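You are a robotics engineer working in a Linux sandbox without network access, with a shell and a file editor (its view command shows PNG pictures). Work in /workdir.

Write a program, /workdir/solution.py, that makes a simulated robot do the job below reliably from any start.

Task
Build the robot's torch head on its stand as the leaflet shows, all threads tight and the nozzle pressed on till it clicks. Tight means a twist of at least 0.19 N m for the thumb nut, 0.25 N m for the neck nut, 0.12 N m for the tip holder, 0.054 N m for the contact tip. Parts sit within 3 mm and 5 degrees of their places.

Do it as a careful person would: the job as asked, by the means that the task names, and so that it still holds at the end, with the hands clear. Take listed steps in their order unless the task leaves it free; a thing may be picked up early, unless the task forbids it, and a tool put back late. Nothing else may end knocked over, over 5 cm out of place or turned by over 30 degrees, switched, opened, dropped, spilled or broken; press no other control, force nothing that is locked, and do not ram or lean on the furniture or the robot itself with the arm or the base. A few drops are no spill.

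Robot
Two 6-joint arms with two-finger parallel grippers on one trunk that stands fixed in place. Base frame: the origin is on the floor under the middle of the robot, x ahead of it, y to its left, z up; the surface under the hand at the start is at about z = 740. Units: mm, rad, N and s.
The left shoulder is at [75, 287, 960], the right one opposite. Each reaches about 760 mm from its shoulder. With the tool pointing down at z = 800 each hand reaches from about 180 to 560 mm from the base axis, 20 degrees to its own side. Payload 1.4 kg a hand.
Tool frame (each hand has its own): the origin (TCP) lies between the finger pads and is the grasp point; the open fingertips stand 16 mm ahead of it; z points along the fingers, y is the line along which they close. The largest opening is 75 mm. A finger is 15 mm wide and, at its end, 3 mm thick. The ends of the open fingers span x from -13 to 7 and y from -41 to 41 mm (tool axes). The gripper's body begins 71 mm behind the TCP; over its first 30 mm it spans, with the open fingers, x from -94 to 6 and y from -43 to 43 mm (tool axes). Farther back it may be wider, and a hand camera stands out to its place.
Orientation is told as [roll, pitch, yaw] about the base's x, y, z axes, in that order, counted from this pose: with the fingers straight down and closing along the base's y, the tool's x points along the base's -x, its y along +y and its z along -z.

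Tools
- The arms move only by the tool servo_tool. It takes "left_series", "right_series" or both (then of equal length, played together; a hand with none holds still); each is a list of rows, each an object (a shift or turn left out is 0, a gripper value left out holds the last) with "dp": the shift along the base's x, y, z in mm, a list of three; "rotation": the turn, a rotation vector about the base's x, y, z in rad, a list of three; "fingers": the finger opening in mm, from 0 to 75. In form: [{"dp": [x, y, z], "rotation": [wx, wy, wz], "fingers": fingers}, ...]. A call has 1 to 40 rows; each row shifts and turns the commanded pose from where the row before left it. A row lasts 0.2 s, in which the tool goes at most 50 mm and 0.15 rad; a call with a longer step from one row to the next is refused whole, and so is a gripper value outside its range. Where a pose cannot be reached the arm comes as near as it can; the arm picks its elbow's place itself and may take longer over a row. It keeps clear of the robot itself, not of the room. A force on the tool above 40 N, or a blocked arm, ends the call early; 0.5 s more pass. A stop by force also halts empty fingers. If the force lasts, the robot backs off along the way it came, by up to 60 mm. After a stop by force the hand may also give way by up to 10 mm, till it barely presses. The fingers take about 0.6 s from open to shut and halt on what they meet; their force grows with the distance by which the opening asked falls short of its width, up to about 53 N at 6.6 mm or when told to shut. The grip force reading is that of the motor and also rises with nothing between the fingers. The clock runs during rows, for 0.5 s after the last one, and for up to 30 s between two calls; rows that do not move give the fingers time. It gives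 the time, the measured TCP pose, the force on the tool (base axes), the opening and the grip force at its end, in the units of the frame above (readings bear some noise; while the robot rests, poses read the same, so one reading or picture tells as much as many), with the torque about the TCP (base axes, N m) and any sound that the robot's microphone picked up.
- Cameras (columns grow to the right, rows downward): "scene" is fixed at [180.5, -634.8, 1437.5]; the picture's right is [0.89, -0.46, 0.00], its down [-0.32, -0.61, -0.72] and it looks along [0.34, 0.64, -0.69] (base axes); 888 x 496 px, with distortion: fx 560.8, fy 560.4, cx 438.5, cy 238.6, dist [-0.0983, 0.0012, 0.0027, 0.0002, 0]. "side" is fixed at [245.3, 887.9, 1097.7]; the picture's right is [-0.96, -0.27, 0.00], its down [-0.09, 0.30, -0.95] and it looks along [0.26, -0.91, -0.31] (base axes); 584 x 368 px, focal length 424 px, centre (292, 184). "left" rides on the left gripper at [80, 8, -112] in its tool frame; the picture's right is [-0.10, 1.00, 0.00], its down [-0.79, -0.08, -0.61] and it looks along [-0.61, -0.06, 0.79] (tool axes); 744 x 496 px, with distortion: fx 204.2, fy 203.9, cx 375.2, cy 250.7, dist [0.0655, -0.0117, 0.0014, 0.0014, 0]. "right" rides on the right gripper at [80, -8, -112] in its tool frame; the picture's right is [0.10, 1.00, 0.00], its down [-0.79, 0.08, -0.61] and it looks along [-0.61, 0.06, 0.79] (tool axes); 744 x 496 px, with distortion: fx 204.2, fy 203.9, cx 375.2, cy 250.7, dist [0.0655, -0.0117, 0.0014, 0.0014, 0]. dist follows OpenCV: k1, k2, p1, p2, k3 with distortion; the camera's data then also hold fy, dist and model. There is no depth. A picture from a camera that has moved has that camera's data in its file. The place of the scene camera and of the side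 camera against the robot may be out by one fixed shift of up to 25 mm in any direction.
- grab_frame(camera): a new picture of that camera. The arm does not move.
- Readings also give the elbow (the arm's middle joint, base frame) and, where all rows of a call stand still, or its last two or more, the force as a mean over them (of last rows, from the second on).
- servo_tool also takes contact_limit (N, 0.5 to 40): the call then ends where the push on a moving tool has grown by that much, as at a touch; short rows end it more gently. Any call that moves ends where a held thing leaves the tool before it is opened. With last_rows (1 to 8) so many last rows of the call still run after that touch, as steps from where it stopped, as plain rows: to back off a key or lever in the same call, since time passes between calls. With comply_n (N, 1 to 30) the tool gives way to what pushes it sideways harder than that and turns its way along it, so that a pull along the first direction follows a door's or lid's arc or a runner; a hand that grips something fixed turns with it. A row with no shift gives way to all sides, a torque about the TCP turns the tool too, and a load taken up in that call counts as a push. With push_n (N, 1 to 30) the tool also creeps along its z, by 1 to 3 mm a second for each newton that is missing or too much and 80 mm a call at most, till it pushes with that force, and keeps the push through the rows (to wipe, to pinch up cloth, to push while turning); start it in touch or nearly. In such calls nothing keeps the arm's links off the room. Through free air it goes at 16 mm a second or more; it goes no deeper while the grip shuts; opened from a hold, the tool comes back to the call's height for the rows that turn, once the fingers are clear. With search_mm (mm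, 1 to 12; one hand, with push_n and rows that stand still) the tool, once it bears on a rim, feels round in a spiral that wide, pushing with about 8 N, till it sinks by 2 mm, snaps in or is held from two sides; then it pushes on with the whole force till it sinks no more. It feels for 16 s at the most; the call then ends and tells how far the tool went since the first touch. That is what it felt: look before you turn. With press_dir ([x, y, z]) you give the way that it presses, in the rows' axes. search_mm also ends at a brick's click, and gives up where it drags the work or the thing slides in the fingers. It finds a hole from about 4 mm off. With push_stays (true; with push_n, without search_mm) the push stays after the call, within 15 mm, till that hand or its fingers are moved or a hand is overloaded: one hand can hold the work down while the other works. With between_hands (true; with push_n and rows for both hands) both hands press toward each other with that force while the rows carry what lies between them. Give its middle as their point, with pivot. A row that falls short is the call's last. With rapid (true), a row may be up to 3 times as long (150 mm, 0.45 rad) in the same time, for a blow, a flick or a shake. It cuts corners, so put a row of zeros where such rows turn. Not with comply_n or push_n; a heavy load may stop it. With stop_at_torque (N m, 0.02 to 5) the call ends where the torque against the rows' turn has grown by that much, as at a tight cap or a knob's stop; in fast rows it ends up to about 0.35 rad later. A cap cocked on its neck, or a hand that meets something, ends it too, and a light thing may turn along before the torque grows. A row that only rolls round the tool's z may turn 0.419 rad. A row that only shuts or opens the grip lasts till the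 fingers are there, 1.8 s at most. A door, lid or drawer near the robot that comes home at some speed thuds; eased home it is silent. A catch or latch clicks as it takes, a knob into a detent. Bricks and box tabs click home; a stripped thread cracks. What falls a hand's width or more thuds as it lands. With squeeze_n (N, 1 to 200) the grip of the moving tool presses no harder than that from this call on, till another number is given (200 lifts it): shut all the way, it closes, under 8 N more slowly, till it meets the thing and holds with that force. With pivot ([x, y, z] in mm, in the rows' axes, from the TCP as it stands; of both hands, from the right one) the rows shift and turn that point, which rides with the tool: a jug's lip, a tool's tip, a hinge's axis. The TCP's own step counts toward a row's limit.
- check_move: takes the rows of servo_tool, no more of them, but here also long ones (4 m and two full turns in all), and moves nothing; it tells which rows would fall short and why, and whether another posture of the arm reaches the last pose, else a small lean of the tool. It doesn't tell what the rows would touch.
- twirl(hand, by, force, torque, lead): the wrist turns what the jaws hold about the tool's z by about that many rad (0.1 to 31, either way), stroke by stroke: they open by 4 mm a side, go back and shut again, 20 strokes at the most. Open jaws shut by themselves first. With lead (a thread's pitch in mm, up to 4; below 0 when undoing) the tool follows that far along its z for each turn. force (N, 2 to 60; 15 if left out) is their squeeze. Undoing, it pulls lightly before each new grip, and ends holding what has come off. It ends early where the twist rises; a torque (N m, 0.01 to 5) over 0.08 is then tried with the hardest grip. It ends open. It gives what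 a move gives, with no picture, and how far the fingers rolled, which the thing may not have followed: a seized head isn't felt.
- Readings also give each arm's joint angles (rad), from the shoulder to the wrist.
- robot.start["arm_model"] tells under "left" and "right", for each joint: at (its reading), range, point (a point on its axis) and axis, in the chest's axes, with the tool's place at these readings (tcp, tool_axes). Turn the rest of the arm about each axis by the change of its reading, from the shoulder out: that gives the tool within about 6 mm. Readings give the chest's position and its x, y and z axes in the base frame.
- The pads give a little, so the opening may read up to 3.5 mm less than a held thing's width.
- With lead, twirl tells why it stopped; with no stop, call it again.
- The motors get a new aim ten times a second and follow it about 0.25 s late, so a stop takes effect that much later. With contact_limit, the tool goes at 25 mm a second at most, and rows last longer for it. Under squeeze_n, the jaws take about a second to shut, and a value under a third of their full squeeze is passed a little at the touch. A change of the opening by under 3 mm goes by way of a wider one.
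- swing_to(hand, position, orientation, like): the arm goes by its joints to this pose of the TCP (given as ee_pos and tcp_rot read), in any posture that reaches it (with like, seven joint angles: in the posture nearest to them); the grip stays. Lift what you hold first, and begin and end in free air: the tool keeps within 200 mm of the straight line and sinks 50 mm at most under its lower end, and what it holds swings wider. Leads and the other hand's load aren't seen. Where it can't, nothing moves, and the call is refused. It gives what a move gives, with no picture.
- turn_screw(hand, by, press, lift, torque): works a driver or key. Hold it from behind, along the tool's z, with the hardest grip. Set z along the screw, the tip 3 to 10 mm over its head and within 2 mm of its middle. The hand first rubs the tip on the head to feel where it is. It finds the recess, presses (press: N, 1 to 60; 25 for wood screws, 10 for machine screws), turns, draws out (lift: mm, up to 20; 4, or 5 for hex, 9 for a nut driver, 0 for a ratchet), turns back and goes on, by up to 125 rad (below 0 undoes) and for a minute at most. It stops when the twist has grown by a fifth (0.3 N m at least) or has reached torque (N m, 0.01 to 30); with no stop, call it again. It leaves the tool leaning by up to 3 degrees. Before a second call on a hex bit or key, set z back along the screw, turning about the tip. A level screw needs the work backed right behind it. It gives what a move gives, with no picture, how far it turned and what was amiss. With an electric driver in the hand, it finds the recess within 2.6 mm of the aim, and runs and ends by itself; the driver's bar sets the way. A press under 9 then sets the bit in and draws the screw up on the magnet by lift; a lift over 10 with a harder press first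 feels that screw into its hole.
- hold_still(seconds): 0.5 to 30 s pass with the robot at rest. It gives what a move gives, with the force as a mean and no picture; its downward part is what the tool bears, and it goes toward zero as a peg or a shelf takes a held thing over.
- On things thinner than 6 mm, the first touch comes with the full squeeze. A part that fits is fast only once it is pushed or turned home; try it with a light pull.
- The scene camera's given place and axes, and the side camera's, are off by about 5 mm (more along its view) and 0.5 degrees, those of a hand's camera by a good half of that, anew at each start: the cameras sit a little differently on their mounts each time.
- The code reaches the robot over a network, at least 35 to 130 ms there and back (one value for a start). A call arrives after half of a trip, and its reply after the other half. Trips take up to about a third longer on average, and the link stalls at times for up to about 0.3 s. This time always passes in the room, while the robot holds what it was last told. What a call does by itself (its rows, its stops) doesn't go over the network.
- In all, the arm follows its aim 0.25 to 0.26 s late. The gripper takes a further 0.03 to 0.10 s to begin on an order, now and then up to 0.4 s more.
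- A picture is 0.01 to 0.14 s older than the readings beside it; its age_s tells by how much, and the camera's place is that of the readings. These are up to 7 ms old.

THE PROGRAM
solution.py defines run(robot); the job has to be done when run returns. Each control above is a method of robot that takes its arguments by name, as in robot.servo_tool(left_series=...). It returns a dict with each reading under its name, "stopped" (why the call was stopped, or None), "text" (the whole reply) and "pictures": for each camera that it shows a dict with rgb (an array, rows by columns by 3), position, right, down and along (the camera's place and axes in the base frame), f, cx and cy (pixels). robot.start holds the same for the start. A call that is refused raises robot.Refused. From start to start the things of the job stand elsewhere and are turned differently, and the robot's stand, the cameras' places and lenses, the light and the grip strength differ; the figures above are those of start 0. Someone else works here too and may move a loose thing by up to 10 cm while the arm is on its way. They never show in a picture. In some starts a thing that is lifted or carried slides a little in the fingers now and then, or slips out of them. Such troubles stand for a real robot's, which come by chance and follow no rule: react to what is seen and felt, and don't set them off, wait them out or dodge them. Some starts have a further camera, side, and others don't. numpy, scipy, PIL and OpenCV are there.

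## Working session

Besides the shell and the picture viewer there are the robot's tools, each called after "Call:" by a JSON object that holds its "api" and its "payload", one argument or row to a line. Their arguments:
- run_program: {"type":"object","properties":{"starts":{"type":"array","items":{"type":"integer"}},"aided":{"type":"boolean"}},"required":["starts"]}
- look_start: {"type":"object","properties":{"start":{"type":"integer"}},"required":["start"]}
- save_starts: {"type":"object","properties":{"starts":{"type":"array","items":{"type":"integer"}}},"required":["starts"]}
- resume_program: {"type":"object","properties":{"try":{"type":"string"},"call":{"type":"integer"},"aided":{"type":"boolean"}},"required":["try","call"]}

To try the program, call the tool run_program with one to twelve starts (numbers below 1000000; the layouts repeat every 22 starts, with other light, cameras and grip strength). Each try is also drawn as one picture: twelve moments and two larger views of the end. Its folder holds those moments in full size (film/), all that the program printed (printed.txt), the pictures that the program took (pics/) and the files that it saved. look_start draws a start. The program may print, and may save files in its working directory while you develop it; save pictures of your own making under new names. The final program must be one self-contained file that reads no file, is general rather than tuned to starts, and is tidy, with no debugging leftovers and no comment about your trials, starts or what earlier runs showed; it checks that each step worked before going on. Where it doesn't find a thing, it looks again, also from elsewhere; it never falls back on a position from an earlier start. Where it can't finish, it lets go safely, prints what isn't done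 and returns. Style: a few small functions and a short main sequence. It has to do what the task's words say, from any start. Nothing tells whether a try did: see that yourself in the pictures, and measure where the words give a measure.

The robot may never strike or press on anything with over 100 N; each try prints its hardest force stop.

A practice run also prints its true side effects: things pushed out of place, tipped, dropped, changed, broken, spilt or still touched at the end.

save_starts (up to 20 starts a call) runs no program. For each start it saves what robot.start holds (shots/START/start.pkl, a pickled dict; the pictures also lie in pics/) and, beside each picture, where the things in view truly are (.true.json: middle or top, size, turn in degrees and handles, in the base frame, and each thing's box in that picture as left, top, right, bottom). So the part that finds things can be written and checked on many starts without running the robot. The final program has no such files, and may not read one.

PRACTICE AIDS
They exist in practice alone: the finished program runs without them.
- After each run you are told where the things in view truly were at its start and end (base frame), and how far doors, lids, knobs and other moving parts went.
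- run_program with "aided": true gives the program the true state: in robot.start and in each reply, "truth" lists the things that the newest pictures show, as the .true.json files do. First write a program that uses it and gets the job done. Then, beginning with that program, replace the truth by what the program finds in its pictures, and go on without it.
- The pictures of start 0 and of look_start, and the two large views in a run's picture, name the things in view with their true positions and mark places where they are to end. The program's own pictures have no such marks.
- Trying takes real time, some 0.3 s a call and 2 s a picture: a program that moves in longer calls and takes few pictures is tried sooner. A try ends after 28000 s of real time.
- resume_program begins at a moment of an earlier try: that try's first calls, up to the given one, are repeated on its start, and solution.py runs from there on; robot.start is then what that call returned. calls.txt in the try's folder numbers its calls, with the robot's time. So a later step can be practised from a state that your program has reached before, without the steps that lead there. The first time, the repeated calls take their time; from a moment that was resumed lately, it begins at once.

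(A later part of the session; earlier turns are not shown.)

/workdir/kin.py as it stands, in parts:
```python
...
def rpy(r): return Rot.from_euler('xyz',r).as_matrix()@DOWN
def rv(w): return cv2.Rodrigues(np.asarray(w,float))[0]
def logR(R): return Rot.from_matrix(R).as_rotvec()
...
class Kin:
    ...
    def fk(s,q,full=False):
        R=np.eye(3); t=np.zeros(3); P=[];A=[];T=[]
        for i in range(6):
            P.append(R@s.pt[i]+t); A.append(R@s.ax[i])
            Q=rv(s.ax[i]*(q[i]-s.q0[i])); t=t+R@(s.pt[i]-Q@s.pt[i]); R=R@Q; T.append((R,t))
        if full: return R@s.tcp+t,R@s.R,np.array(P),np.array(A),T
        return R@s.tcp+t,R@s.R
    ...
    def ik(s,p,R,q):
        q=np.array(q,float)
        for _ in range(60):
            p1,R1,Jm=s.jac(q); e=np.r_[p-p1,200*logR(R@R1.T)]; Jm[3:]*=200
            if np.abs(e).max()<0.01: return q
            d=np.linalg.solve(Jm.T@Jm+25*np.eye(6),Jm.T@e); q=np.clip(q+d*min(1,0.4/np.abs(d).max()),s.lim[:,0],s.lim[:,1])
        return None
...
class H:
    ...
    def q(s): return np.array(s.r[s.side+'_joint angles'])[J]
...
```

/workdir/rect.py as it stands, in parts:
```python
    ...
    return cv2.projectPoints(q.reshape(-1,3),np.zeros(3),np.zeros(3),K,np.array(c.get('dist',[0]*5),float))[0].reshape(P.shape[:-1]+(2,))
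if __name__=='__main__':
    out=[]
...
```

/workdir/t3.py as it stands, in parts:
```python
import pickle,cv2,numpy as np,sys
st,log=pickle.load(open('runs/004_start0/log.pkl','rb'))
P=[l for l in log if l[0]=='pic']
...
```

```bash
cd /workdir; ls runs; cat runs/*5_start0/printed.txt
```

```text
003_start0
004_start0
005_start0
005_start2
005_start4
left go [260 400 980] err [-1.8  3.   0.6] [0.11 0.52 1.55] None [-2.2, -1.3, -0.9] 2.6
move err [-7.4 -1.7  1.2] [-0.42  1.38 -1.11] dq [ 0.21 -0.52 -0.09  1.98  0.65  1.1 ] [-0.5, -0.8, 0.7]
  zero err [-2.3 -0.4  2. ] [-0.02  0.11 -0.34] dq [ 0.09 -0.52  0.03  0.6   0.25  0.41] [-0.7, 0.9, 2.0]
  zero err [-2.4 -0.4  1.9] [-0.02  0.11 -0.34] dq [ 0.09 -0.4   0.03  0.6   0.25  0.41] [-1.6, 0.3, 1.5]
  zero err [-2.4 -0.4  1.8] [-0.06  0.28 -0.34] dq [ 0.09 -0.4   0.03  0.6   0.25  0.41] [-0.5, -0.3, 1.2]
  hold err [-2.5 -0.5  1.5] [-0.06  0.28 -0.34] dq [ 0.09 -0.4   0.14  0.6   0.25  0.3 ] [0.0, -0.6, 1.3]
move err [-6.6 -1.1  0.4] [-0.37  1.33 -0.34] dq [ 0.09 -0.48  0.12  1.67  0.25  0.41] [-0.6, -0.2, 1.1]
  zero err [-2.1  0.   1.4] [-0.04  0.22 -0.34] dq [ 0.09 -0.36  0.23  0.47  0.25  0.41] [-0.6, 0.5, 1.8]
  zero err [-2.2  0.   1.3] [-0.04  0.22 -0.34] dq [ 0.09 -0.36  0.23  0.47  0.25  0.41] [-0.1, 0.5, 2.3]
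  zero err [-2.2  0.   1.2] [-0.04  0.22 -0.34] dq [ 0.09 -0.36  0.23  0.47  0.25  0.41] [0.1, -0.1, 1.3]
  hold err [-2.4  0.   0.9] [-0.04  0.22 -0.34] dq [ 0.09 -0.36  0.23  0.47  0.25  0.41] [-0.4, -0.2, 1.5]
move err [ 1.   0.3 -1.5] [ 0.04 -0.22 -0.34] dq [-0.02  0.17  0.25 -0.6   0.2   0.3 ] [0.1, -0.3, -2.4]
  zero err [-0.1  0.1 -0.9] [ 0.01 -0.06 -0.29] dq [-0.02  0.    0.26 -0.31  0.2   0.3 ] [1.2, 1.1, -2.0]
  zero err [-0.1  0.3 -0.9] [ 0.01 -0.06 -0.29] dq [ 0.09  0.    0.26 -0.2   0.2   0.3 ] [0.3, -0.9, -1.6]
  zero err [-0.1  0.3 -0.8] [ 0.01 -0.06 -0.29] dq [ 0.09  0.    0.14 -0.2   0.2   0.3 ] [-0.9, 1.0, -1.7]
  hold err [ 0.2  0.3 -0.3] [ 0.03 -0.17 -0.29] dq [ 0.09  0.    0.14 -0.2   0.2   0.3 ] [0.0, 0.8, -1.1]
move err [ 1.5 -1.2  0.2] [-0.12 -0.86 -0.59] dq [-0.18 -0.39  0.56 -0.95  0.13  0.4 ] [-3.7, 0.5, 0.4]
  zero err [ 0.7 -1.2  0.2] [-0.12 -0.69 -0.64] dq [-0.18 -0.39  0.55 -0.72  0.13  0.4 ] [-1.4, -0.5, -0.4]
  zero err [ 0.7 -1.2  0.2] [-0.12 -0.69 -0.64] dq [-0.18 -0.39  0.55 -0.72  0.13  0.4 ] [-2.0, 0.4, -0.7]
  zero err [ 0.7 -1.2  0.2] [-0.12 -0.69 -0.64] dq [-0.18 -0.39  0.55 -0.72  0.13  0.4 ] [-1.9, 0.4, -0.4]
  hold err [ 0.8 -1.2  0.2] [-0.12 -0.69 -0.64] dq [-0.17 -0.39  0.44 -0.72  0.13  0.4 ] [-1.0, -0.6, -0.5]
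move err [-3.8 -0.3  1.5] [-0.02  0.58  0.28] dq [-0.02 -0.51  0.26  0.72 -0.2  -0.16] [-0.3, -1.5, -0.3]
  zero err [-3.2  0.   1.3] [0.03 0.36 0.34] dq [-0.02 -0.51  0.26  0.6  -0.09 -0.16] [-2.1, -0.2, 0.8]
  zero err [-3.2  0.   1.3] [0.03 0.36 0.34] dq [ 0.09 -0.51  0.26  0.6  -0.09 -0.16] [-1.7, -1.4, 0.4]
  zero err [-3.2  0.   1.3] [0.03 0.36 0.34] dq [ 0.09 -0.51  0.26  0.6  -0.09 -0.16] [-1.8, -0.9, 0.9]
  hold err [-3.2  0.1  1.1] [-0.07  0.34  0.29] dq [ 0.09 -0.4   0.26  0.49 -0.09 -0.16] [-1.1, -1.0, 1.2]
step [ 0.09 -0.1   0.48] err [-2.19  0.1   0.82] [0.05 0.24 0.34] dq [-0.   -0.27  0.12  0.49 -0.08 -0.14] [-4.6, -1.1, -0.2]
step [ 0.08 -0.41  0.28] err [-2.17  0.01  0.64] [0.05 0.24 0.23] dq [ 0.   -0.25  0.16  0.44 -0.05 -0.09] [-1.3, -0.7, 0.0]
step [ 0.37  0.27 -0.2 ] err [-1.95 -0.06  1.34] [0.05 0.24 0.34] dq [ 0.03 -0.35  0.13  0.45 -0.07 -0.11] [-4.8, -0.8, -0.5]
step [-0.45 -0.22  0.01] err [-1.5   0.26  1.43] [0.06 0.19 0.28] dq [ 0.05 -0.25 -0.01  0.48 -0.06 -0.1 ] [-4.6, -1.3, -0.5]
step [-0.44 -0.04 -0.24] err [-1.46  1.    1.36] [-0.05  0.22  0.23] dq [ 0.15 -0.17 -0.17  0.45 -0.06 -0.11] [-3.7, -1.4, 0.1]
step [-0.38 -0.28 -0.16] err [-1.18  1.18  1.53] [-0.05  0.22  0.23] dq [ 0.18 -0.09 -0.32  0.52 -0.05 -0.08] [1.1, -0.4, 1.6]
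step [ 0.18  0.46 -0.06] err [-1.46  0.72  1.48] [-0.05  0.22  0.23] dq [ 0.12 -0.15 -0.24  0.51 -0.08 -0.14] [0.3, -0.7, 1.6]
step [ 0.44 -0.21  0.11] err [-1.9   0.93  1.37] [-0.05  0.22  0.23] dq [ 0.17 -0.22 -0.12  0.46 -0.06 -0.1 ] [0.1, -1.2, 0.5]
  zero err [-1.7   0.43  1.17] [-0.05  0.22  0.23] dq [ 0.05 -0.22 -0.12  0.46 -0.06 -0.1 ] [-1.7, -0.6, 2.0]
step [ 1.54  0.16 -1.27] err [-3.14 -0.03  0.14] [-0.11  0.56  0.17] dq [ 0.02 -0.22  0.14  0.6  -0.04 -0.07] [-4.4, -0.9, -0.1]
step [-1.75 -0.87  0.42] err [-2.39  0.54 -1.18] [-0.14  0.67  0.17] dq [ 0.09  0.08 -0.01  0.61 -0.01 -0.01] [2.7, -0.1, 1.0]
step [-1.94 -0.4  -0.31] err [-2.45  0.94 -2.27] [-0.17  0.84  0.23] dq [ 0.14  0.24 -0.16  0.72 -0.02 -0.02] [4.6, 0.7, 0.1]
step [1.59 0.63 1.04] err [-3.24  0.72 -2.72] [-0.13  0.62  0.23] dq [ 0.1   0.08  0.31  0.25 -0.03 -0.05] [-1.7, -0.4, -0.3]
step [-1.27 -0.25  1.52] err [-1.47  0.67 -2.94] [-0.09  0.45  0.11] dq [ 0.09  0.33  0.16  0.03 -0.04 -0.06] [2.9, 0.9, -1.3]
step [ 1.21 -1.02  1.23] err [-0.38  0.89 -1.77] [0.06 0.19 0.11] dq [ 0.11  0.21  0.1  -0.19  0.05  0.11] [-0.9, -0.8, -0.9]
step [1.71 0.99 0.34] err [ 0.42  0.9  -0.1 ] [ 0.17 -0.32  0.11] dq [ 0.03 -0.16  0.18 -0.42  0.01  0.03] [-2.6, -1.3, 0.0]
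step [-0.25  1.18  1.59] err [ 0.87  0.51 -0.39] [ 0.17 -0.32  0.23] dq [ 0.02 -0.07  0.26 -0.47 -0.07 -0.12] [-1.9, 0.0, -0.8]
  zero err [ 0.87  0.61 -0.29] [ 0.14 -0.2   0.17] dq [ 0.02 -0.07  0.14 -0.47 -0.07 -0.12] [-2.4, -1.7, -1.6]
step [3.99 2.91 0.79] err [0.19 0.9  1.92] [ 0.14 -0.67  0.46] dq [ 0.09 -0.58  0.4  -0.51 -0.15 -0.36] [-4.8, -2.1, -0.6]
step [-4.39 -0.02  2.39] err [ 1.28  1.42 -0.27] [ 0.05 -0.22  0.52] dq [ 0.11  0.17 -0.08 -0.38 -0.22 -0.44] [4.1, 0.5, 0.5]
step [-4.55  1.4   1.52] err [ 2.63  1.82 -0.29] [ 0.05 -0.22  0.52] dq [ 0.03  0.42 -0.39 -0.28 -0.16 -0.41] [5.2, 0.9, -0.9]
step [ 2.28 -3.88 -2.17] err [-0.35  1.4   0.38] [ 0.01 -0.06  0.06] dq [ 0.21  0.03 -0.08  0.1   0.14  0.15] [1.3, 0.6, 0.4]
step [-1.02 -2.73  4.06] err [ 0.87  2.54 -1.58] [ 0.03 -0.17 -0.17] dq [ 0.34  0.21  0.09 -0.47  0.2   0.46] [2.0, 1.3, -1.5]
step [-3.82  2.54 -1.99] err [-1.71  0.9  -1.19] [-0.09  0.45  0.17] dq [0.13 0.12 0.1  0.3  0.07 0.02] [4.8, 0.9, -0.2]
step [3.67 3.06 1.47] err [-0.28  1.14  0.94] [ 0.07 -0.34  0.34] dq [ 0.16 -0.36  0.35 -0.34 -0.07 -0.19] [-4.2, -1.4, -1.2]
step [-4.77  0.11  1.48] err [ 1.2   1.03 -1.44] [ 0.01 -0.06  0.46] dq [ 0.03  0.35 -0.15 -0.32 -0.17 -0.36] [4.5, 0.3, 1.0]
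  zero err [ 0.4   1.13 -1.74] [ 0.01 -0.06  0.57] dq [ 0.14  0.29  0.08 -0.32 -0.16 -0.36] [4.3, 0.8, -0.5]
left go [260 450 980] err [-1.7 -2.8  0.8] [ 0.29 -0.11 -0.11] None [-1.4, -2.7, -2.2] 68.8
right go [ 260 -450  980] err [-0.1  0.2  1.1] [ 0.58 -0.8   0.98] None [-2.8, 0.6, -1.4] 201.2
```

```bash
cd /workdir; cat > vis.py <<'E'
import numpy as np, cv2
from kin import *
class Cam:
    def __init__(s,pic,C=None,R=None):
        s.rgb=pic['rgb']; s.C=np.array(pic['position'],float) if C is None else C
        if R is None:
            U,_,V=np.linalg.svd(np.array([pic['right'],pic['down'],pic['along']],float).T); R=U@V
        s.R=R; s.f=np.array([pic['f'],pic.get('fy',pic['f'])]); s.c=np.array([pic['cx'],pic['cy']]); s.k=np.array(pic.get('dist',np.zeros(5)),float)
    def pix(s,q):
        z=np.maximum(q[...,2],1e-3); x=q[...,0]/z; y=q[...,1]/z; r2=x*x+y*y; k=s.k
        g=1+r2*(k[0]+r2*k[1])
        u=np.stack([x*g+2*k[2]*x*y+k[3]*(r2+2*x*x),y*g+k[2]*(r2+2*y*y)+2*k[3]*x*y],-1)*s.f+s.c
        u[(r2>4.2)|(q[...,2]<1)]=-1e4
        return u
    def proj(s,P): return s.pix((P-s.C)@s.R)
    def norm(s,uv):
        K=np.array([[s.f[0],0,s.c[0]],[0,s.f[1],s.c[1]],[0,0,1]])
        n=cv2.undistortPointsIter(np.array(uv,float).reshape(-1,1,2),K,s.k,None,None,(3,30,1e-8)).reshape(-1,2)
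        return np.c_[n,np.ones(len(n))]
    def hit(s,uv,z):
        d=s.norm(uv)@s.R.T; return s.C+d*((z-s.C[2])/d[:,2])[:,None]
E
cat > t4.py <<'E'
from vis import *
st,log=pickle.load(open('runs/005_start0/log.pkl','rb'))
P=[l for l in log if l[0]=='pic']
# FK check
for side in ('left','right'):
    k=Kin(st['arm_model'][side]); e=[]; m=[]
    for l in P:
        r=l[5]; p,R=k.fk(np.array(r[side+'_joint angles'])[J]); T=rpy(r[side+'_tcp_rot'])
        e.append(np.r_[p-r[side+'_ee_pos'],np.degrees(logR(R@T.T))])
        if l[1]==side:
            c=Cam(l[4]); m.append(np.r_[T.T@(c.C-r[side+'_ee_pos']),logR(T.T@c.R)])
    print(np.mean(e,0).round(2),np.std(e,0).round(2)); print(np.mean(m,0).round(4),np.std(m,0).round(4))
    A=np.array([l[4]['rgb'] for l in P if l[1]==side]).astype(float)
    g=np.percentile(A[...,1]-0.5*(A[...,0]+A[...,2]),92,axis=0)
    mask=cv2.dilate((g<6).astype(np.uint8),np.ones((7,7)))
    cv2.imwrite(f'mask_{side}.png',mask*255)
out=[]
for l in P[2:6]:
    c=Cam(l[4]); y,x=np.meshgrid(np.arange(400,-500,-1.5),np.arange(800,150,-1.5))
    m=c.proj(np.stack([x,y,0*x+740],-1)).astype(np.float32)
    g=np.log(c.rgb.astype(np.float32).sum(2)+10)
    t=cv2.remap(g,m[...,0],m[...,1],cv2.INTER_LINEAR)
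    b=cv2.GaussianBlur(t,(0,0),1)-cv2.GaussianBlur(t,(0,0),6)
    out.append(np.clip(128+b*1500,0,255).astype(np.uint8))
cv2.imwrite('v/a.png',np.vstack([np.hstack(out[:2]),np.hstack(out[2:])]))
E
python3 t4.py
```

```text
[-0.05 -0.15 -0.1  -0.01  0.01 -0.02] [0.21 0.26 0.22 0.05 0.07 0.06]
[  80.1194    7.9439 -111.318    -0.4968   -0.5474    1.6013] [0.2003 0.1866 0.1844 0.0007 0.0008 0.0005]
[-0.15  0.   -0.07 -0.01  0.03 -0.01] [0.27 0.24 0.28 0.05 0.06 0.05]
[  80.3096   -7.696  -111.1549   -0.5338   -0.4838    1.4153] [0.2189 0.194  0.1586 0.0006 0.0007 0.0005]
```

View /workdir/v/a.png

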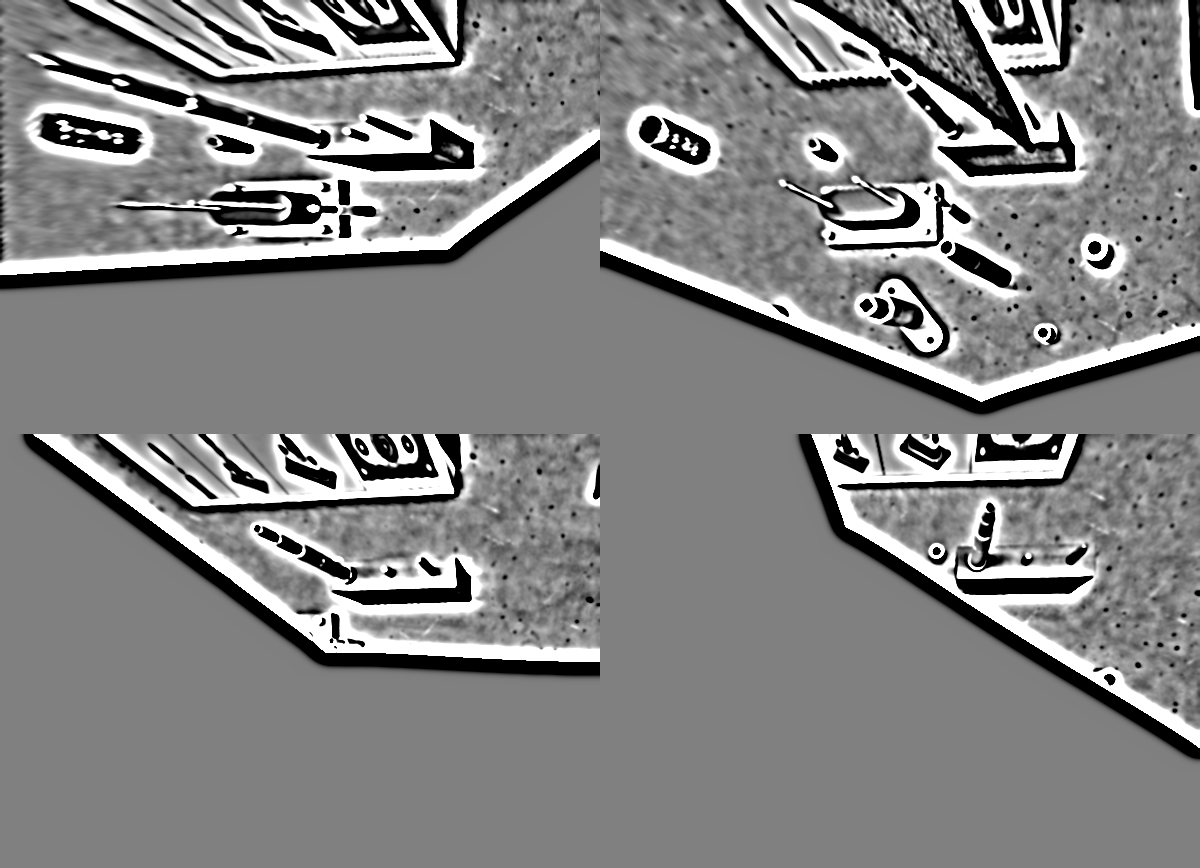

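```bash
cd /workdir; cat > sfm.py <<'E'
from vis import *
import sys, scipy.sparse as sp, scipy.sparse.linalg as spl
run=sys.argv[1]
st,log=pickle.load(open(f'runs/{run}/log.pkl','rb'))
P=[l for l in log if l[0]=='pic']
masks={s:cv2.imread(f'mask_{s}.png',0)>0 for s in('left','right')}
for s in masks:
    masks[s][:215]=False; masks[s][:,:200]=False; masks[s][:,545:]=False
cams=[Cam(l[4]) for l in P]
S=1.25
y,x=np.meshgrid(np.arange(800,-650,-S),np.arange(950,150,-S)); G=np.stack([x,y,0*x+740],-1)
sift=cv2.SIFT_create(1500,contrastThreshold=0.02); sift2=cv2.SIFT_create(800)
F=[]
for l,c in zip(P,cams):
    f=cv2.GaussianBlur(c.rgb.astype(np.float32),(0,0),0.8)+3
    green=(f[...,1]/f[...,0]>1.08)&(f[...,1]/f[...,2]>1.08)&~masks[l[1]]
    green=cv2.erode(green.astype(np.float32),np.ones((5,5)))
    m=c.proj(G).astype(np.float32)
    t=cv2.remap(np.log(c.rgb.astype(np.float32).sum(2)+10),m[...,0],m[...,1],cv2.INTER_LINEAR)
    w=(cv2.remap(green,m[...,0],m[...,1],cv2.INTER_LINEAR)>0.99)&(np.linalg.norm(G-c.C,axis=2)<2.6*(c.C[2]-740)); w=w.astype(np.float32)
    B=lambda s:cv2.GaussianBlur(t*w,(0,0),s)/(cv2.GaussianBlur(w,(0,0),s)+1e-4)
    b=np.clip(128+(B(0.8)-B(10))*w*900,0,255).astype(np.uint8)
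    kp,d=sift.detectAndCompute(b,cv2.erode(w.astype(np.uint8),np.ones((9,9))))
    if d is None: kp=[];d=np.zeros((0,128),np.float32)
    xy=np.array([k.pt for k in kp]).reshape(-1,2)-0.25; W=np.c_[950-xy[:,1]*S,800-xy[:,0]*S,0*xy[:,0]+740]
    kp2,d2=sift2.detectAndCompute(cv2.cvtColor(c.rgb,cv2.COLOR_RGB2GRAY),(~masks[l[1]]&(green==0)).astype(np.uint8))
    F.append((W,c.proj(W),d,np.array([k.pt for k in kp2])-0.25,d2))
bf=cv2.BFMatcher(); M=[]
for i in range(len(P)):
    for j in range(i):
        a,b=F[i],F[j]
        if min(len(a[0]),len(b[0]))<20: continue
        D=np.linalg.norm(a[0][:,None,:2]-b[0][None,:,:2],axis=2)<90
        mm=[m[0] for m in bf.knnMatch(a[2],b[2],2,mask=D.astype(np.uint8)) if len(m)==2 and m[0].distance<0.75*m[1].distance]
        if len(mm)<12: continue
        ia=np.array([m.queryIdx for m in mm]); ib=np.array([m.trainIdx for m in mm])
        Hm,inl=cv2.findHomography(a[0][ia,:2],b[0][ib,:2],cv2.RANSAC,1.5)
        if Hm is None or inl.sum()<12: continue
        k=np.flatnonzero(inl)[:: max(1,int(inl.sum())//40)]
        M.append((i,j,cams[i].norm(a[1][ia[k]]),cams[j].norm(b[1][ib[k]])))
print(len(M),np.bincount([m[0] for m in M]+[m[1] for m in M],minlength=len(P)))
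pickle.dump(M,open(f'M_{run}.pkl','wb'))
E
time python3 sfm.py 005_start0; time python3 sfm.py 005_start2
cat > ba.py <<'E'
from vis import *
import sys
from scipy.optimize import least_squares
import scipy.sparse as sp
def load(run):
    st,log=pickle.load(open(f'runs/{run}/log.pkl','rb')); P=[l for l in log if l[0]=='pic']; M=pickle.load(open(f'M_{run}.pkl','rb'))
    I=np.concatenate([[m[0]]*len(m[2]) for m in M]); Jx=np.concatenate([[m[1]]*len(m[2]) for m in M]); A=np.vstack([m[2] for m in M]); B=np.vstack([m[3] for m in M])
    return st,P,I,Jx,A,B
def resid(C,R,I,Jx,A,B):
    def hit(i,n):
        d=np.einsum('nij,nj->ni',R[i],n); return C[i]+d*((740-C[i,2])/d[:,2])[:,None]
    X=(hit(I,A)+hit(Jx,B))/2
    def e(i,n):
        q=np.einsum('nij,ni->nj',R[i],X-C[i]); return (q[:,:2]/q[:,2:]-n[:,:2])*204
    return np.c_[e(I,A),e(Jx,B)]
if __name__=='__main__':
    run=sys.argv[1]; st,P,I,Jx,A,B=load(run); N=len(P)
    cams=[Cam(l[4]) for l in P]; C0=np.array([c.C for c in cams]); R0=np.array([c.R for c in cams]); C=C0.copy(); R=R0.copy()
    for it in range(25):
        r=resid(C,R,I,Jx,A,B); n=np.linalg.norm(r,axis=1); w=1/np.sqrt(1+(n/max(0.5,20*0.6**it))**2)
        rows=[];cols=[];vals=[]
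        for k in range(6):
            d=np.zeros(6); d[k]=1e-4
            for who in (0,1):
                C2=np.vstack([C,C+d[:3]]); R2=np.concatenate([R,rv(d[3:]/200)@R])
                r2=resid(C2,R2,I+N*(who==0),Jx+N*(who==1),A,B)
                rows.append(np.arange(r.size)); cols.append(np.repeat((I,Jx)[who]*6+k,4)); vals.append(((r2-r)/1e-4*w[:,None]).ravel())
        Jm=sp.csr_matrix((np.concatenate(vals),(np.concatenate(rows),np.concatenate(cols))),shape=(r.size,6*N))
        x=np.c_[C-C0,200*Rot.from_matrix(R@R0.transpose(0,2,1)).as_rotvec()].ravel()
        Hs=(Jm.T@Jm).toarray(); lam=np.tile([1e-2]*3+[1e-4]*3,N)
        d=-np.linalg.solve(Hs+np.diag(lam),Jm.T@(r*w[:,None]).ravel()+lam*x).reshape(N,6)
        C+=d[:,:3]; R=Rot.from_rotvec(d[:,3:]/200).as_matrix()@R
    print('median px',np.median(n),len(n))
    cnt=np.bincount(np.r_[I,Jx],minlength=N)
    pickle.dump((C,R,cnt),open(f'T_{run}.pkl','wb'))
    for i in range(0,N,6): print(i,cnt[i],(C-C0)[i].round(1),np.degrees(logR(R[i]@R0[i].T)).round(2))
E
python3 ba.py 005_start0; python3 ba.py 005_start2
```

```text
1878 [38 50 45 56 43 41 65 61 54 49 53 35 53 53 59 32 59 52 56 52 68 44 55 31
 31 69 44 49 60 61 64 52 66 50 32 62 55 59 46 30 58 45 63 45 62 52 55 48
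 43 60 51 57 63 58 29 64 53 61 49 59 59 47 59 53 46 57 49 60 61 58 52 46]
1327 [35 49 31 36 34 39 53 44 31 42 37 37 41 15 37 36 47 42 27 32 50 37 37 34
 37 59 32 47 38 37 51 32 41 41 34 35 31 28 32 25 33 31 44 38 45 35 36 33
 17 36 31 39 47 38 23 59 37 26 48 36 45 33 33 45 25 38 38 34 38 40 33 17]
median px 0.2574331123938448 73269
0 1572 [-1.6  3.8 -1.8] [ 2.08 -0.09 -1.16]
6 2381 [ 3.7 -2.4 -1.6] [ 1.03  1.24 -1.93]
12 1797 [-1.5 -1.7 -3.7] [ 2.31  0.6  -1.51]
18 1609 [ 1.5 -5.  -3.4] [ 1.38  1.25 -1.02]
24 1514 [-0.1 -0.3 -2. ] [ 1.87  0.69 -0.87]
30 2308 [ 3.1 -1.6 -0.2] [ 1.21  1.33 -1.12]
36 2299 [ 2.3  2.9 -1.4] [-0.41 -3.66  3.03]
42 2232 [-5.6  2.5  0.5] [-2.41 -1.47  2.79]
48 1902 [-0.6 -4.   3.3] [-4.12 -3.59  1.6 ]
54 1455 [ 5.8 -0.8  4.7] [-2.62 -5.47  1.35]
60 2323 [-3.4 -1.3  1.3] [-3.32 -2.33  2.17]
66 1983 [-3.2 -2.7  0. ] [-3.4  -3.09  2.11]
median px 0.3159874868833461 42978
0 1535 [-0.4  2.6  1.2] [ 0.61 -1.35 -0.73]
6 2097 [0.2 3.1 1.6] [ 0.47 -0.84 -1.14]
12 1597 [-0.6 -3.   1.4] [ 0.69 -0.46 -0.94]
18 765 [ 0.1 -1.1  2.1] [ 0.58 -0.39 -0.7 ]
24 1703 [0.5 4.6 1.4] [ 0.93 -1.14 -0.29]
30 1764 [0.4 6.3 1.7] [ 0.7  -0.99 -0.49]
36 751 [ 3.7 -2.1  1.1] [ 1.55 -1.1   1.38]
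42 1036 [-3.4  1.8  2.9] [ 0.98 -1.34  2.1 ]
48 315 [ 2.2 -6.1  0.9] [-0.5  -1.76  1.46]
54 543 [ 6.9 -3.   1.6] [ 0.02 -2.09  1.37]
60 1092 [-0.9 -4.3  1. ] [ 0.28 -1.18  1.97]
66 1018 [-0.6 -6.7  0.1] [ 0.13 -1.45  1.6 ]
real	3m17.782s
user	3m33.870s
sys	0m5.854s

real	2m19.724s
user	2m31.602s
sys	0m4.883s
```

```bash
cd /workdir; cat > fitk.py <<'E'
from ba import *
np.set_printoptions(precision=2,suppress=True,linewidth=200)
def gtorque(k,q):
    p,R,Pj,A,T=k.fk(q,True)
    pts=[None,(Pj[1]+Pj[2])/2,(Pj[2]+Pj[3])/2,(Pj[3]+Pj[4])/2,Pj[5],p+R@[-40,0,-90]]; ms=[0,1.47,0.98,0.47,0.4,0.7]
    return np.array([sum(ms[j]*9.81*np.cross(pts[j]-Pj[i],[0,0,-1])@A[i] for j in range(max(i,1),6))/1000 for i in range(6)])
for run in sys.argv[1:]:
    st,log=pickle.load(open(f'runs/{run}/log.pkl','rb')); C,R,cnt=pickle.load(open(f'T_{run}.pkl','rb'))
    K={s:Kin(st['arm_model'][s]) for s in('left','right')}
    D=[];prev={s:None for s in K};qs={s:[] for s in K}
    for l in log:
        if l[0]=='move': qs[l[1]].append(np.array(l[4][l[1]+'_joint angles'])[J])
        else:
            s=l[1]; c=Cam(l[4]); r=l[5]; p=np.array(r[s+'_ee_pos']); T=rpy(r[s+'_tcp_rot']); q=K[s].ik(p,T,qs[s][-1])
            D.append((s,q,T.T@(c.C-p),T.T@c.R,gtorque(K[s],q),np.sign(qs[s][-1]-qs[s][-3])))
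    mt={s:(np.mean([d[2] for d in D if d[0]==s],0),Rot.from_matrix([d[3] for d in D if d[0]==s]).mean().as_matrix()) for s in K}
    def res(x,use):
        out=[]
        for i,(s,q,_,_,g,dr) in enumerate(D):
            a=x[4:].reshape(2,7,6)[int(s=='right')]*np.array(use)[:,None]
            p,T=K[s].fk(q+np.radians(a[0]+a[2]*g+a[3]*dr+a[5]*np.tanh(g/0.02)+a[6]*(q-[0,0.5,1.5,0.7,1.57,0])))
            c=p+T@(mt[s][0]+a[1,:3]); Rc=T@rv(np.radians(a[1,3:]))@mt[s][1]
            Q=rv(np.radians(a[4,3:])); c=Q@(c-K[s].pt[0])+K[s].pt[0]+a[4,:3]; Rc=Q@Rc
            Z=rv([0,0,x[2]/500]); o=np.array([450,0,740])
            out.append(np.r_[c-(o+(1+x[3]/500)*Z@(C[i]-o)+[x[0],x[1],0]),3*np.degrees(logR(Rc@(Z@R[i]).T))])
        return np.array(out)
    for use in ([1,1,0,0,0,0,0],[1,1,1,0,0,0,0],[1,1,1,1,0,0,0],[1,1,1,1,0,1,0],[1,1,1,1,1,1,1]):
        f=least_squares(lambda x:np.r_[res(x,use).ravel(),x*0.05],np.zeros(88),loss='soft_l1',max_nfev=15)
        r=res(f.x,use); print(run,use,(r[:36].std(0)/[1,1,1,3,3,3]),(r[36:].std(0)/[1,1,1,3,3,3]))
        if use[5]: print(f.x[:4]); print(np.hstack(f.x[4:].reshape(2,7,6))[np.array(use)>0])
E
python3 fitk.py 005_start0 005_start2
```

```text
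005_start0 [1, 1, 0, 0, 0, 0, 0] [0.99 0.61 0.42 0.25 0.17 0.17] [0.85 0.6  1.15 0.33 0.14 0.18]
005_start0 [1, 1, 1, 0, 0, 0, 0] [0.88 0.58 0.39 0.28 0.11 0.14] [0.82 0.54 1.12 0.31 0.13 0.15]
005_start0 [1, 1, 1, 1, 0, 0, 0] [0.76 0.6  0.37 0.27 0.11 0.1 ] [0.77 0.55 1.1  0.29 0.12 0.11]
005_start0 [1, 1, 1, 1, 0, 1, 0] [1.59 1.94 0.79 0.27 0.17 0.21] [2.79 1.45 1.47 0.42 0.32 0.22]
[-0.33 -2.32 -0.12 -0.02]
[[-0.09 -1.35  0.03 -1.41 -0.26  1.45 -1.04  0.37 -0.34  0.1  -2.09  0.3 ]
 [ 1.26  0.14 -0.47  0.68 -0.95 -1.58  0.09 -0.15 -0.14  0.52 -0.07  0.61]
 [-0.    0.13  0.23  0.47  0.43  0.    0.   -0.02  0.08  0.07 -0.08 -0.01]
 [ 0.08 -0.09 -0.12 -0.01 -0.21  0.03 -0.14 -0.01  0.05  0.02 -0.13 -0.03]
 [ 0.   -1.35  0.03 -1.41  0.41  0.05 -0.    0.37 -0.34  0.29 -0.02 -0.38]]
005_start0 [1, 1, 1, 1, 1, 1, 1] [1.52 1.27 0.75 0.23 0.16 0.33] [2.25 1.05 1.01 0.3  0.27 0.3 ]
[-0.13 -1.22  0.33  0.09]
[[-0.14 -0.28 -0.06 -1.19 -0.32  1.48 -0.47  0.16 -0.18  0.08 -1.88  0.39]
 [ 0.67  0.04 -0.12  0.52 -0.98 -1.48  0.13 -0.08 -0.15  0.27 -0.14  0.55]
 [-0.    0.01  0.28 -0.09  0.21 -0.   -0.    0.04  0.03  0.24  0.02 -0.  ]
 [ 0.02 -0.06 -0.1  -0.04 -0.17  0.   -0.05 -0.02  0.04 -0.01 -0.11 -0.05]
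 [-0.49  0.72 -0.33 -0.39 -1.02  0.14  0.62  0.5   0.04 -0.05 -0.16 -0.47]
 [-0.   -0.28 -0.06 -1.19  0.4  -0.04 -0.    0.16 -0.18  0.22  0.04 -0.21]
 [ 0.53  0.41 -0.5  -0.61 -0.42  0.42 -0.62 -0.29  0.27  0.24 -0.04  0.05]]
005_start2 [1, 1, 0, 0, 0, 0, 0] [0.37 0.54 0.49 0.41 0.15 0.18] [0.33 0.54 1.1  0.29 0.12 0.18]
005_start2 [1, 1, 1, 0, 0, 0, 0] [0.34 0.55 0.49 0.43 0.13 0.15] [0.36 0.53 1.1  0.27 0.1  0.14]
005_start2 [1, 1, 1, 1, 0, 0, 0] [0.29 0.54 0.42 0.41 0.12 0.12] [0.33 0.54 1.06 0.26 0.1  0.11]
005_start2 [1, 1, 1, 1, 0, 1, 0] [0.32 0.56 0.41 0.39 0.12 0.12] [0.33 0.54 1.05 0.25 0.1  0.11]
[-0.39 -3.57 -0.31 -1.53]
[[ 0.53 -0.03 -0.51  0.13  1.63  2.32 -0.23  0.07 -0.08 -1.69 -0.3   0.47]
 [ 1.89 -1.16 -2.93 -0.1   0.24  0.49  2.19 -0.08 -4.11 -0.11  0.01  0.35]
 [ 0.    0.01  0.17  0.    1.19  0.01 -0.   -0.01  0.07  0.13 -0.69  0.01]
 [-0.01  0.02  0.01 -0.03 -0.12 -0.07 -0.   -0.03 -0.05 -0.01 -0.15 -0.12]
 [ 0.   -0.03 -0.51 -1.52 -0.11  0.29  0.    0.07 -0.08  0.36  0.12 -0.97]]
005_start2 [1, 1, 1, 1, 1, 1, 1] [0.31 0.5  0.26 0.08 0.06 0.09] [0.31 0.49 0.28 0.07 0.07 0.11]
[-1.5  -2.22  0.34 -1.17]
[[ 0.2   0.52 -0.24  0.65  1.37  2.31 -0.11  0.1   0.24 -1.02 -0.28  0.48]
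 [ 2.22 -1.1  -2.8  -0.07  0.3   0.4   2.14 -0.03 -4.31 -0.15 -0.09  0.27]
 [-0.   -0.02  0.12  0.13 -2.29  0.01 -0.    0.06 -0.08  0.2   0.2   0.01]
 [-0.02 -0.01 -0.   -0.02 -0.08 -0.05 -0.01 -0.02  0.   -0.01 -0.08 -0.07]
 [-0.25  1.17  0.57  0.07 -0.99 -0.21  1.75  1.04 -3.19  0.07 -1.19 -0.11]
 [ 0.    0.52 -0.24 -2.3   0.06  0.08 -0.    0.1   0.24  0.27  0.06 -0.26]
 [ 0.05  0.32  0.04  0.04 -1.4  -0.07  0.1  -0.39 -0.15 -0.14 -0.24 -0.05]]
```

```bash
cd /workdir; cat > fitk.py <<'E'
from ba import *
np.set_printoptions(precision=2,suppress=True,linewidth=200)
def gtorque(k,q):
    p,R,Pj,A,T=k.fk(q,True)
    pts=[None,(Pj[1]+Pj[2])/2,(Pj[2]+Pj[3])/2,(Pj[3]+Pj[4])/2,Pj[5],p+R@[-40,0,-90]]; ms=[0,1.47,0.98,0.47,0.4,0.7]
    return np.array([sum(ms[j]*9.81*np.cross(pts[j]-Pj[i],[0,0,-1])@A[i] for j in range(max(i,1),6))/1000 for i in range(6)])
groups=['off','mount','grav','dir','basep','baser','gsign','gain','len','sin2']
for run in sys.argv[1:]:
    st,log=pickle.load(open(f'runs/{run}/log.pkl','rb')); C,R,cnt=pickle.load(open(f'T_{run}.pkl','rb'))
    K={s:Kin(st['arm_model'][s]) for s in('left','right')}
    D=[];qs={s:[] for s in K}
    for l in log:
        if l[0]=='move': qs[l[1]].append(np.array(l[4][l[1]+'_joint angles'])[J])
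        else:
            s=l[1]; c=Cam(l[4]); r=l[5]; p=np.array(r[s+'_ee_pos']); T=rpy(r[s+'_tcp_rot']); q=K[s].ik(p,T,qs[s][-1])
            D.append((s,q,T.T@(c.C-p),T.T@c.R,gtorque(K[s],q),np.sign(qs[s][-1]-qs[s][-3])))
    mt={s:(np.mean([d[2] for d in D if d[0]==s],0),Rot.from_matrix([d[3] for d in D if d[0]==s]).mean().as_matrix()) for s in K}
    def res(x):
        out=[]
        for i,(s,q,_,_,g,dr) in enumerate(D):
            a=dict(zip(groups,x[4:].reshape(2,-1,6)[int(s=='right')]))
            p,T,Pj,_,_=K[s].fk(q+np.radians(a['off']+a['grav']*g+a['dir']*dr+a['gsign']*np.tanh(g/0.02)+a['gain']*(q-[0,0.5,1.5,0.7,1.57,0])),True)
            dl=np.diff(np.vstack([Pj,p]),axis=0); p=p+a['len']@(dl/np.linalg.norm(dl,axis=1)[:,None])
            c=p+T@(mt[s][0]+a['mount'][:3]); Rc=T@rv(np.radians(a['mount'][3:]))@mt[s][1]
            Q=rv(np.radians(a['baser'][:3])); c=Q@(c-K[s].pt[0])+K[s].pt[0]+a['basep'][:3]; Rc=Q@Rc
            Z=rv([0,0,x[2]/500]); o=np.array([450,0,740])
            out.append(np.r_[c-(o+(1+x[3]/500)*Z@(C[i]-o)+[x[0],x[1],0]),3*np.degrees(logR(Rc@(Z@R[i]).T))])
        return np.array(out).ravel()
    n=4+12*len(groups); x=np.zeros(n)
    def jac(x):
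        r=res(x); return r,np.array([(res(x+1e-3*e)-r)/1e-3 for e in np.eye(n)]).T
    def sel(g): return np.r_[[True]*4,np.tile(np.repeat([a in g for a in groups],6),2)]
    r,Jm=jac(x); u=sel(['off','mount']); x[u]=-np.linalg.solve(Jm[:,u].T@Jm[:,u]+0.01*np.eye(u.sum()),Jm[:,u].T@r)
    r,Jm=jac(x); r=r-Jm@x
    b=['off','mount']
    for g in [b]+[b+[e] for e in groups[2:-1]]+[b+['baser','basep'],b+['baser','basep','grav'],b+['baser','basep','grav','dir'],b+['baser','basep','grav','dir','len'],b+['baser','basep','grav','dir','gain'],b+['baser','basep','grav','dir','gsign']]:
        u=sel(g); x=np.zeros(n); x[u]=-np.linalg.solve(Jm[:,u].T@Jm[:,u]+0.02*np.eye(u.sum()),Jm[:,u].T@r)
        e=(r+Jm@x).reshape(-1,6); print(run,g[2:],(e[:36].std(0)/[1,1,1,3,3,3]),(e[36:].std(0)/[1,1,1,3,3,3]))
        if len(g)==6: print(x[:4]); print(np.hstack(x[4:].reshape(2,-1,6))[[groups.index(a) for a in g]])
E
python3 fitk.py 005_start0 005_start2
```

```text
005_start0 [] [0.96 0.6  0.42 0.25 0.16 0.17] [0.85 0.62 1.13 0.32 0.14 0.18]
005_start0 ['grav'] [0.86 0.58 0.39 0.27 0.12 0.14] [0.83 0.54 1.08 0.31 0.12 0.15]
005_start0 ['dir'] [0.81 0.64 0.43 0.25 0.14 0.13] [0.78 0.56 1.08 0.29 0.13 0.11]
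005_start0 ['basep'] [0.26 0.49 0.35 0.25 0.14 0.18] [0.32 0.42 1.09 0.33 0.13 0.18]
005_start0 ['baser'] [0.97 0.63 0.46 0.11 0.16 0.17] [0.85 0.62 0.51 0.12 0.11 0.18]
005_start0 ['gsign'] [0.96 0.59 0.42 0.24 0.15 0.15] [0.84 0.62 1.14 0.33 0.14 0.17]
005_start0 ['gain'] [0.58 0.57 0.39 0.27 0.09 0.14] [0.6  0.52 1.08 0.31 0.13 0.14]
005_start0 ['len'] [0.27 0.49 0.37 0.25 0.15 0.18] [0.31 0.42 1.06 0.33 0.14 0.18]
005_start0 ['baser', 'basep'] [0.25 0.52 0.32 0.09 0.13 0.18] [0.31 0.4  0.29 0.08 0.1  0.18]
005_start0 ['baser', 'basep', 'grav'] [0.27 0.5  0.29 0.07 0.08 0.13] [0.31 0.38 0.28 0.07 0.06 0.15]
005_start0 ['baser', 'basep', 'grav', 'dir'] [0.25 0.51 0.26 0.07 0.07 0.11] [0.29 0.41 0.28 0.06 0.06 0.11]
[-0.77 -6.05 -0.9   1.97]
[[ 0.36  0.55 -0.27 -3.34 -0.75  2.35 -0.75  0.03  0.7   0.8  -1.9  -0.22]
 [ 1.71 -0.32 -3.76 -0.03  0.04 -1.42  1.7  -0.57 -0.48  0.18 -0.38  0.79]
 [-0.06 -1.16 -0.36 -0.   -0.   -0.   -0.   -0.76 -0.75 -0.   -0.   -0.  ]
 [-4.86  6.3  -0.63 -0.   -0.   -0.    5.63 -0.25 -2.45 -0.   -0.   -0.  ]
 [-0.    0.03  0.04  0.15  0.72 -0.37 -0.    0.03 -0.05  0.37  1.29 -0.75]
 [-0.02 -0.    0.01 -0.01 -0.07 -0.06 -0.01 -0.03  0.    0.01 -0.07 -0.06]]
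005_start0 ['baser', 'basep', 'grav', 'dir', 'len'] [0.24 0.5  0.25 0.06 0.07 0.11] [0.29 0.41 0.28 0.06 0.06 0.11]
005_start0 ['baser', 'basep', 'grav', 'dir', 'gain'] [0.24 0.49 0.24 0.06 0.07 0.1 ] [0.29 0.4  0.28 0.05 0.06 0.11]
005_start0 ['baser', 'basep', 'grav', 'dir', 'gsign'] [0.26 0.51 0.26 0.06 0.06 0.1 ] [0.29 0.4  0.28 0.06 0.06 0.11]
005_start2 [] [0.37 0.54 0.49 0.4  0.15 0.18] [0.34 0.54 1.09 0.28 0.12 0.18]
005_start2 ['grav'] [0.37 0.55 0.48 0.4  0.13 0.17] [0.35 0.53 1.09 0.27 0.09 0.14]
005_start2 ['dir'] [0.3  0.53 0.44 0.39 0.14 0.13] [0.31 0.56 1.04 0.26 0.11 0.12]
005_start2 ['basep'] [0.31 0.52 0.48 0.4  0.15 0.18] [0.32 0.55 1.09 0.28 0.12 0.18]
005_start2 ['baser'] [0.43 0.55 0.3  0.1  0.12 0.18] [0.35 0.51 0.32 0.1  0.1  0.18]
005_start2 ['gsign'] [0.39 0.56 0.5  0.4  0.14 0.16] [0.33 0.55 1.09 0.28 0.12 0.17]
005_start2 ['gain'] [0.31 0.53 0.45 0.39 0.12 0.15] [0.31 0.56 1.07 0.27 0.1  0.14]
005_start2 ['len'] [0.26 0.53 0.47 0.4  0.15 0.18] [0.33 0.54 1.07 0.28 0.12 0.18]
005_start2 ['baser', 'basep'] [0.33 0.53 0.31 0.1  0.12 0.18] [0.33 0.51 0.3  0.1  0.1  0.18]
005_start2 ['baser', 'basep', 'grav'] [0.35 0.53 0.32 0.1  0.06 0.13] [0.33 0.49 0.3  0.09 0.07 0.15]
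005_start2 ['baser', 'basep', 'grav', 'dir'] [0.31 0.51 0.28 0.09 0.06 0.1 ] [0.31 0.5  0.29 0.07 0.07 0.12]
[-1.3  -1.96  0.82 -1.17]
[[ 0.19  0.7  -0.28 -1.65  1.36  2.31 -0.07  0.79  0.08 -0.78 -0.29  0.49]
 [ 2.09 -1.12 -2.86 -0.09  0.31  0.39  2.15 -0.04 -3.93 -0.14 -0.14  0.27]
 [ 0.08 -0.99 -0.19 -0.   -0.   -0.    0.06 -1.21 -0.07 -0.   -0.   -0.  ]
 [-0.45  1.15  0.56 -0.   -0.   -0.    1.75  0.81 -2.58 -0.   -0.   -0.  ]
 [-0.    0.02  0.09  0.1   0.66 -0.01 -0.    0.02 -0.02  0.27  1.13 -0.8 ]
 [-0.02 -0.01  0.   -0.02 -0.08 -0.07 -0.01 -0.02 -0.01 -0.01 -0.08 -0.09]]
005_start2 ['baser', 'basep', 'grav', 'dir', 'len'] [0.28 0.52 0.27 0.09 0.05 0.1 ] [0.31 0.49 0.29 0.07 0.07 0.12]
005_start2 ['baser', 'basep', 'grav', 'dir', 'gain'] [0.29 0.51 0.27 0.08 0.05 0.09] [0.3  0.49 0.28 0.07 0.07 0.11]
005_start2 ['baser', 'basep', 'grav', 'dir', 'gsign'] [0.32 0.52 0.27 0.08 0.06 0.09] [0.31 0.5  0.29 0.07 0.07 0.12]
```

```bash
cd /workdir
cat >> fitk.py <<'E'
    g=b+['baser','basep','grav']; u=sel(g); x=np.zeros(n); x[u]=-np.linalg.solve(Jm[:,u].T@Jm[:,u]+0.02*np.eye(u.sum()),Jm[:,u].T@r)
    pickle.dump((x,mt),open(f'X_{run}.pkl','wb'))
E
python3 fitk.py 005_start0 >/dev/null
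cat > prof.py <<'E'
from vis import *
exec(open('fitk.py').read().split('for run in')[0])
x,mt=pickle.load(open('X_005_start0.pkl','rb'))
def truecam(st,l):
    s=l[1]; k=Kin(st['arm_model'][s]); r=l[5]; q=k.ik(np.array(r[s+'_ee_pos']),rpy(r[s+'_tcp_rot']),np.array(r[s+'_joint angles'])[J])
    a=dict(zip(groups,x[4:].reshape(2,-1,6)[int(s=='right')]))
    p,T=k.fk(q+np.radians(a['off']+a['grav']*gtorque(k,q)))
    c=p+T@(mt[s][0]+a['mount'][:3]); Rc=T@rv(np.radians(a['mount'][3:]))@mt[s][1]
    Q=rv(np.radians(a['baser'][:3])); return Cam(l[4],Q@(c-k.pt[0])+k.pt[0]+a['basep'][:3],Q@Rc)
def grid(c,o,e1,e2,r1,r2,S=8,gam=0.6,step=5):
    u,v=np.meshgrid(np.arange(r1[0],r1[1],1/S),np.arange(r2[1],r2[0],-1/S))
    m=c.proj(np.array(o)+u[...,None]*e1+v[...,None]*e2).astype(np.float32)
    im=cv2.remap((255*(c.rgb[...,::-1]/255)**gam).astype(np.uint8),m[...,0],m[...,1],cv2.INTER_LANCZOS4)
    for a in range(int(np.ceil(r1[0]/step))*step,int(r1[1]),step):
        for b in range(int(np.ceil(r2[0]/step))*step,int(r2[1]),step):
            cv2.circle(im,(int((a-r1[0])*S),int((r2[1]-b)*S)),1,(255,255,0) if a%10==0 and b%10==0 else (255,0,255),-1)
            if a==int(np.ceil(r1[0]/step))*step and b%10==0: cv2.putText(im,str(b),(0,int((r2[1]-b)*S)),0,0.4,(255,255,255),1)
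    return im
def side(c,xy,r1,r2,**k):
    d=np.r_[xy,0]-c.C; e=np.array([d[1],-d[0],0])/np.hypot(d[0],d[1]); return grid(c,np.r_[xy,0],e,np.array([0,0,1.]),r1,r2,**k)
def top(c,o,r,**k): return grid(c,o,np.array([0,-1.,0]),np.array([1.,0,0]),(-r[0],r[0]),(-r[1],r[1]),**k)
def tile(ims,f,w=1900):
    rows=[[]]
    for i in ims:
        if sum(j.shape[1] for j in rows[-1])+i.shape[1]>w: rows.append([])
        rows[-1].append(i)
    R=[np.hstack([np.pad(i,((0,max(j.shape[0] for j in r)-i.shape[0]),(0,0),(0,0))) for i in r]) for r in rows]
    cv2.imwrite(f,np.vstack([np.pad(r,((0,0),(0,max(j.shape[1] for j in R)-r.shape[1]),(0,0))) for r in R]))
if __name__=='__main__':
    st,log=pickle.load(open('runs/004_start0/log.pkl','rb')); P=[l for l in log if l[0]=='pic']; C=[truecam(st,l) for l in P]
    tile([top(C[0],[303,-259,754],(18,18)),side(C[1],[303,-259],(-20,20),(730,765)),top(C[2],[420,-338,759],(24,24)),side(C[3],[420,-338],(-24,24),(730,770)),
      top(C[4],[392,-184,814],(18,18)),side(C[4],[392,-184],(-20,20),(725,825)),side(C[5],[392,-184],(-20,20),(735,820)),top(C[6],[334,-47,792],(22,22)),side(C[7],[334,-47],(-28,28),(735,800)),
      top(C[8],[486,-124,776],(12,12)),side(C[9],[486,-124],(-14,14),(735,785)),side(C[11],[570,-270],(-12,12),(775,815)),side(C[13],[570,-215],(-12,12),(775,800)),side(C[14],[570,-155],(-18,18),(770,860)),side(C[15],[570,-155],(-18,18),(770,860)),
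      top(C[20],[287,435,758],(16,16),gam=0.4),top(C[22],[616,336,770],(30,30),gam=0.35)],'v/a.png')
E
python3 prof.py
```

```text
(no output)
```

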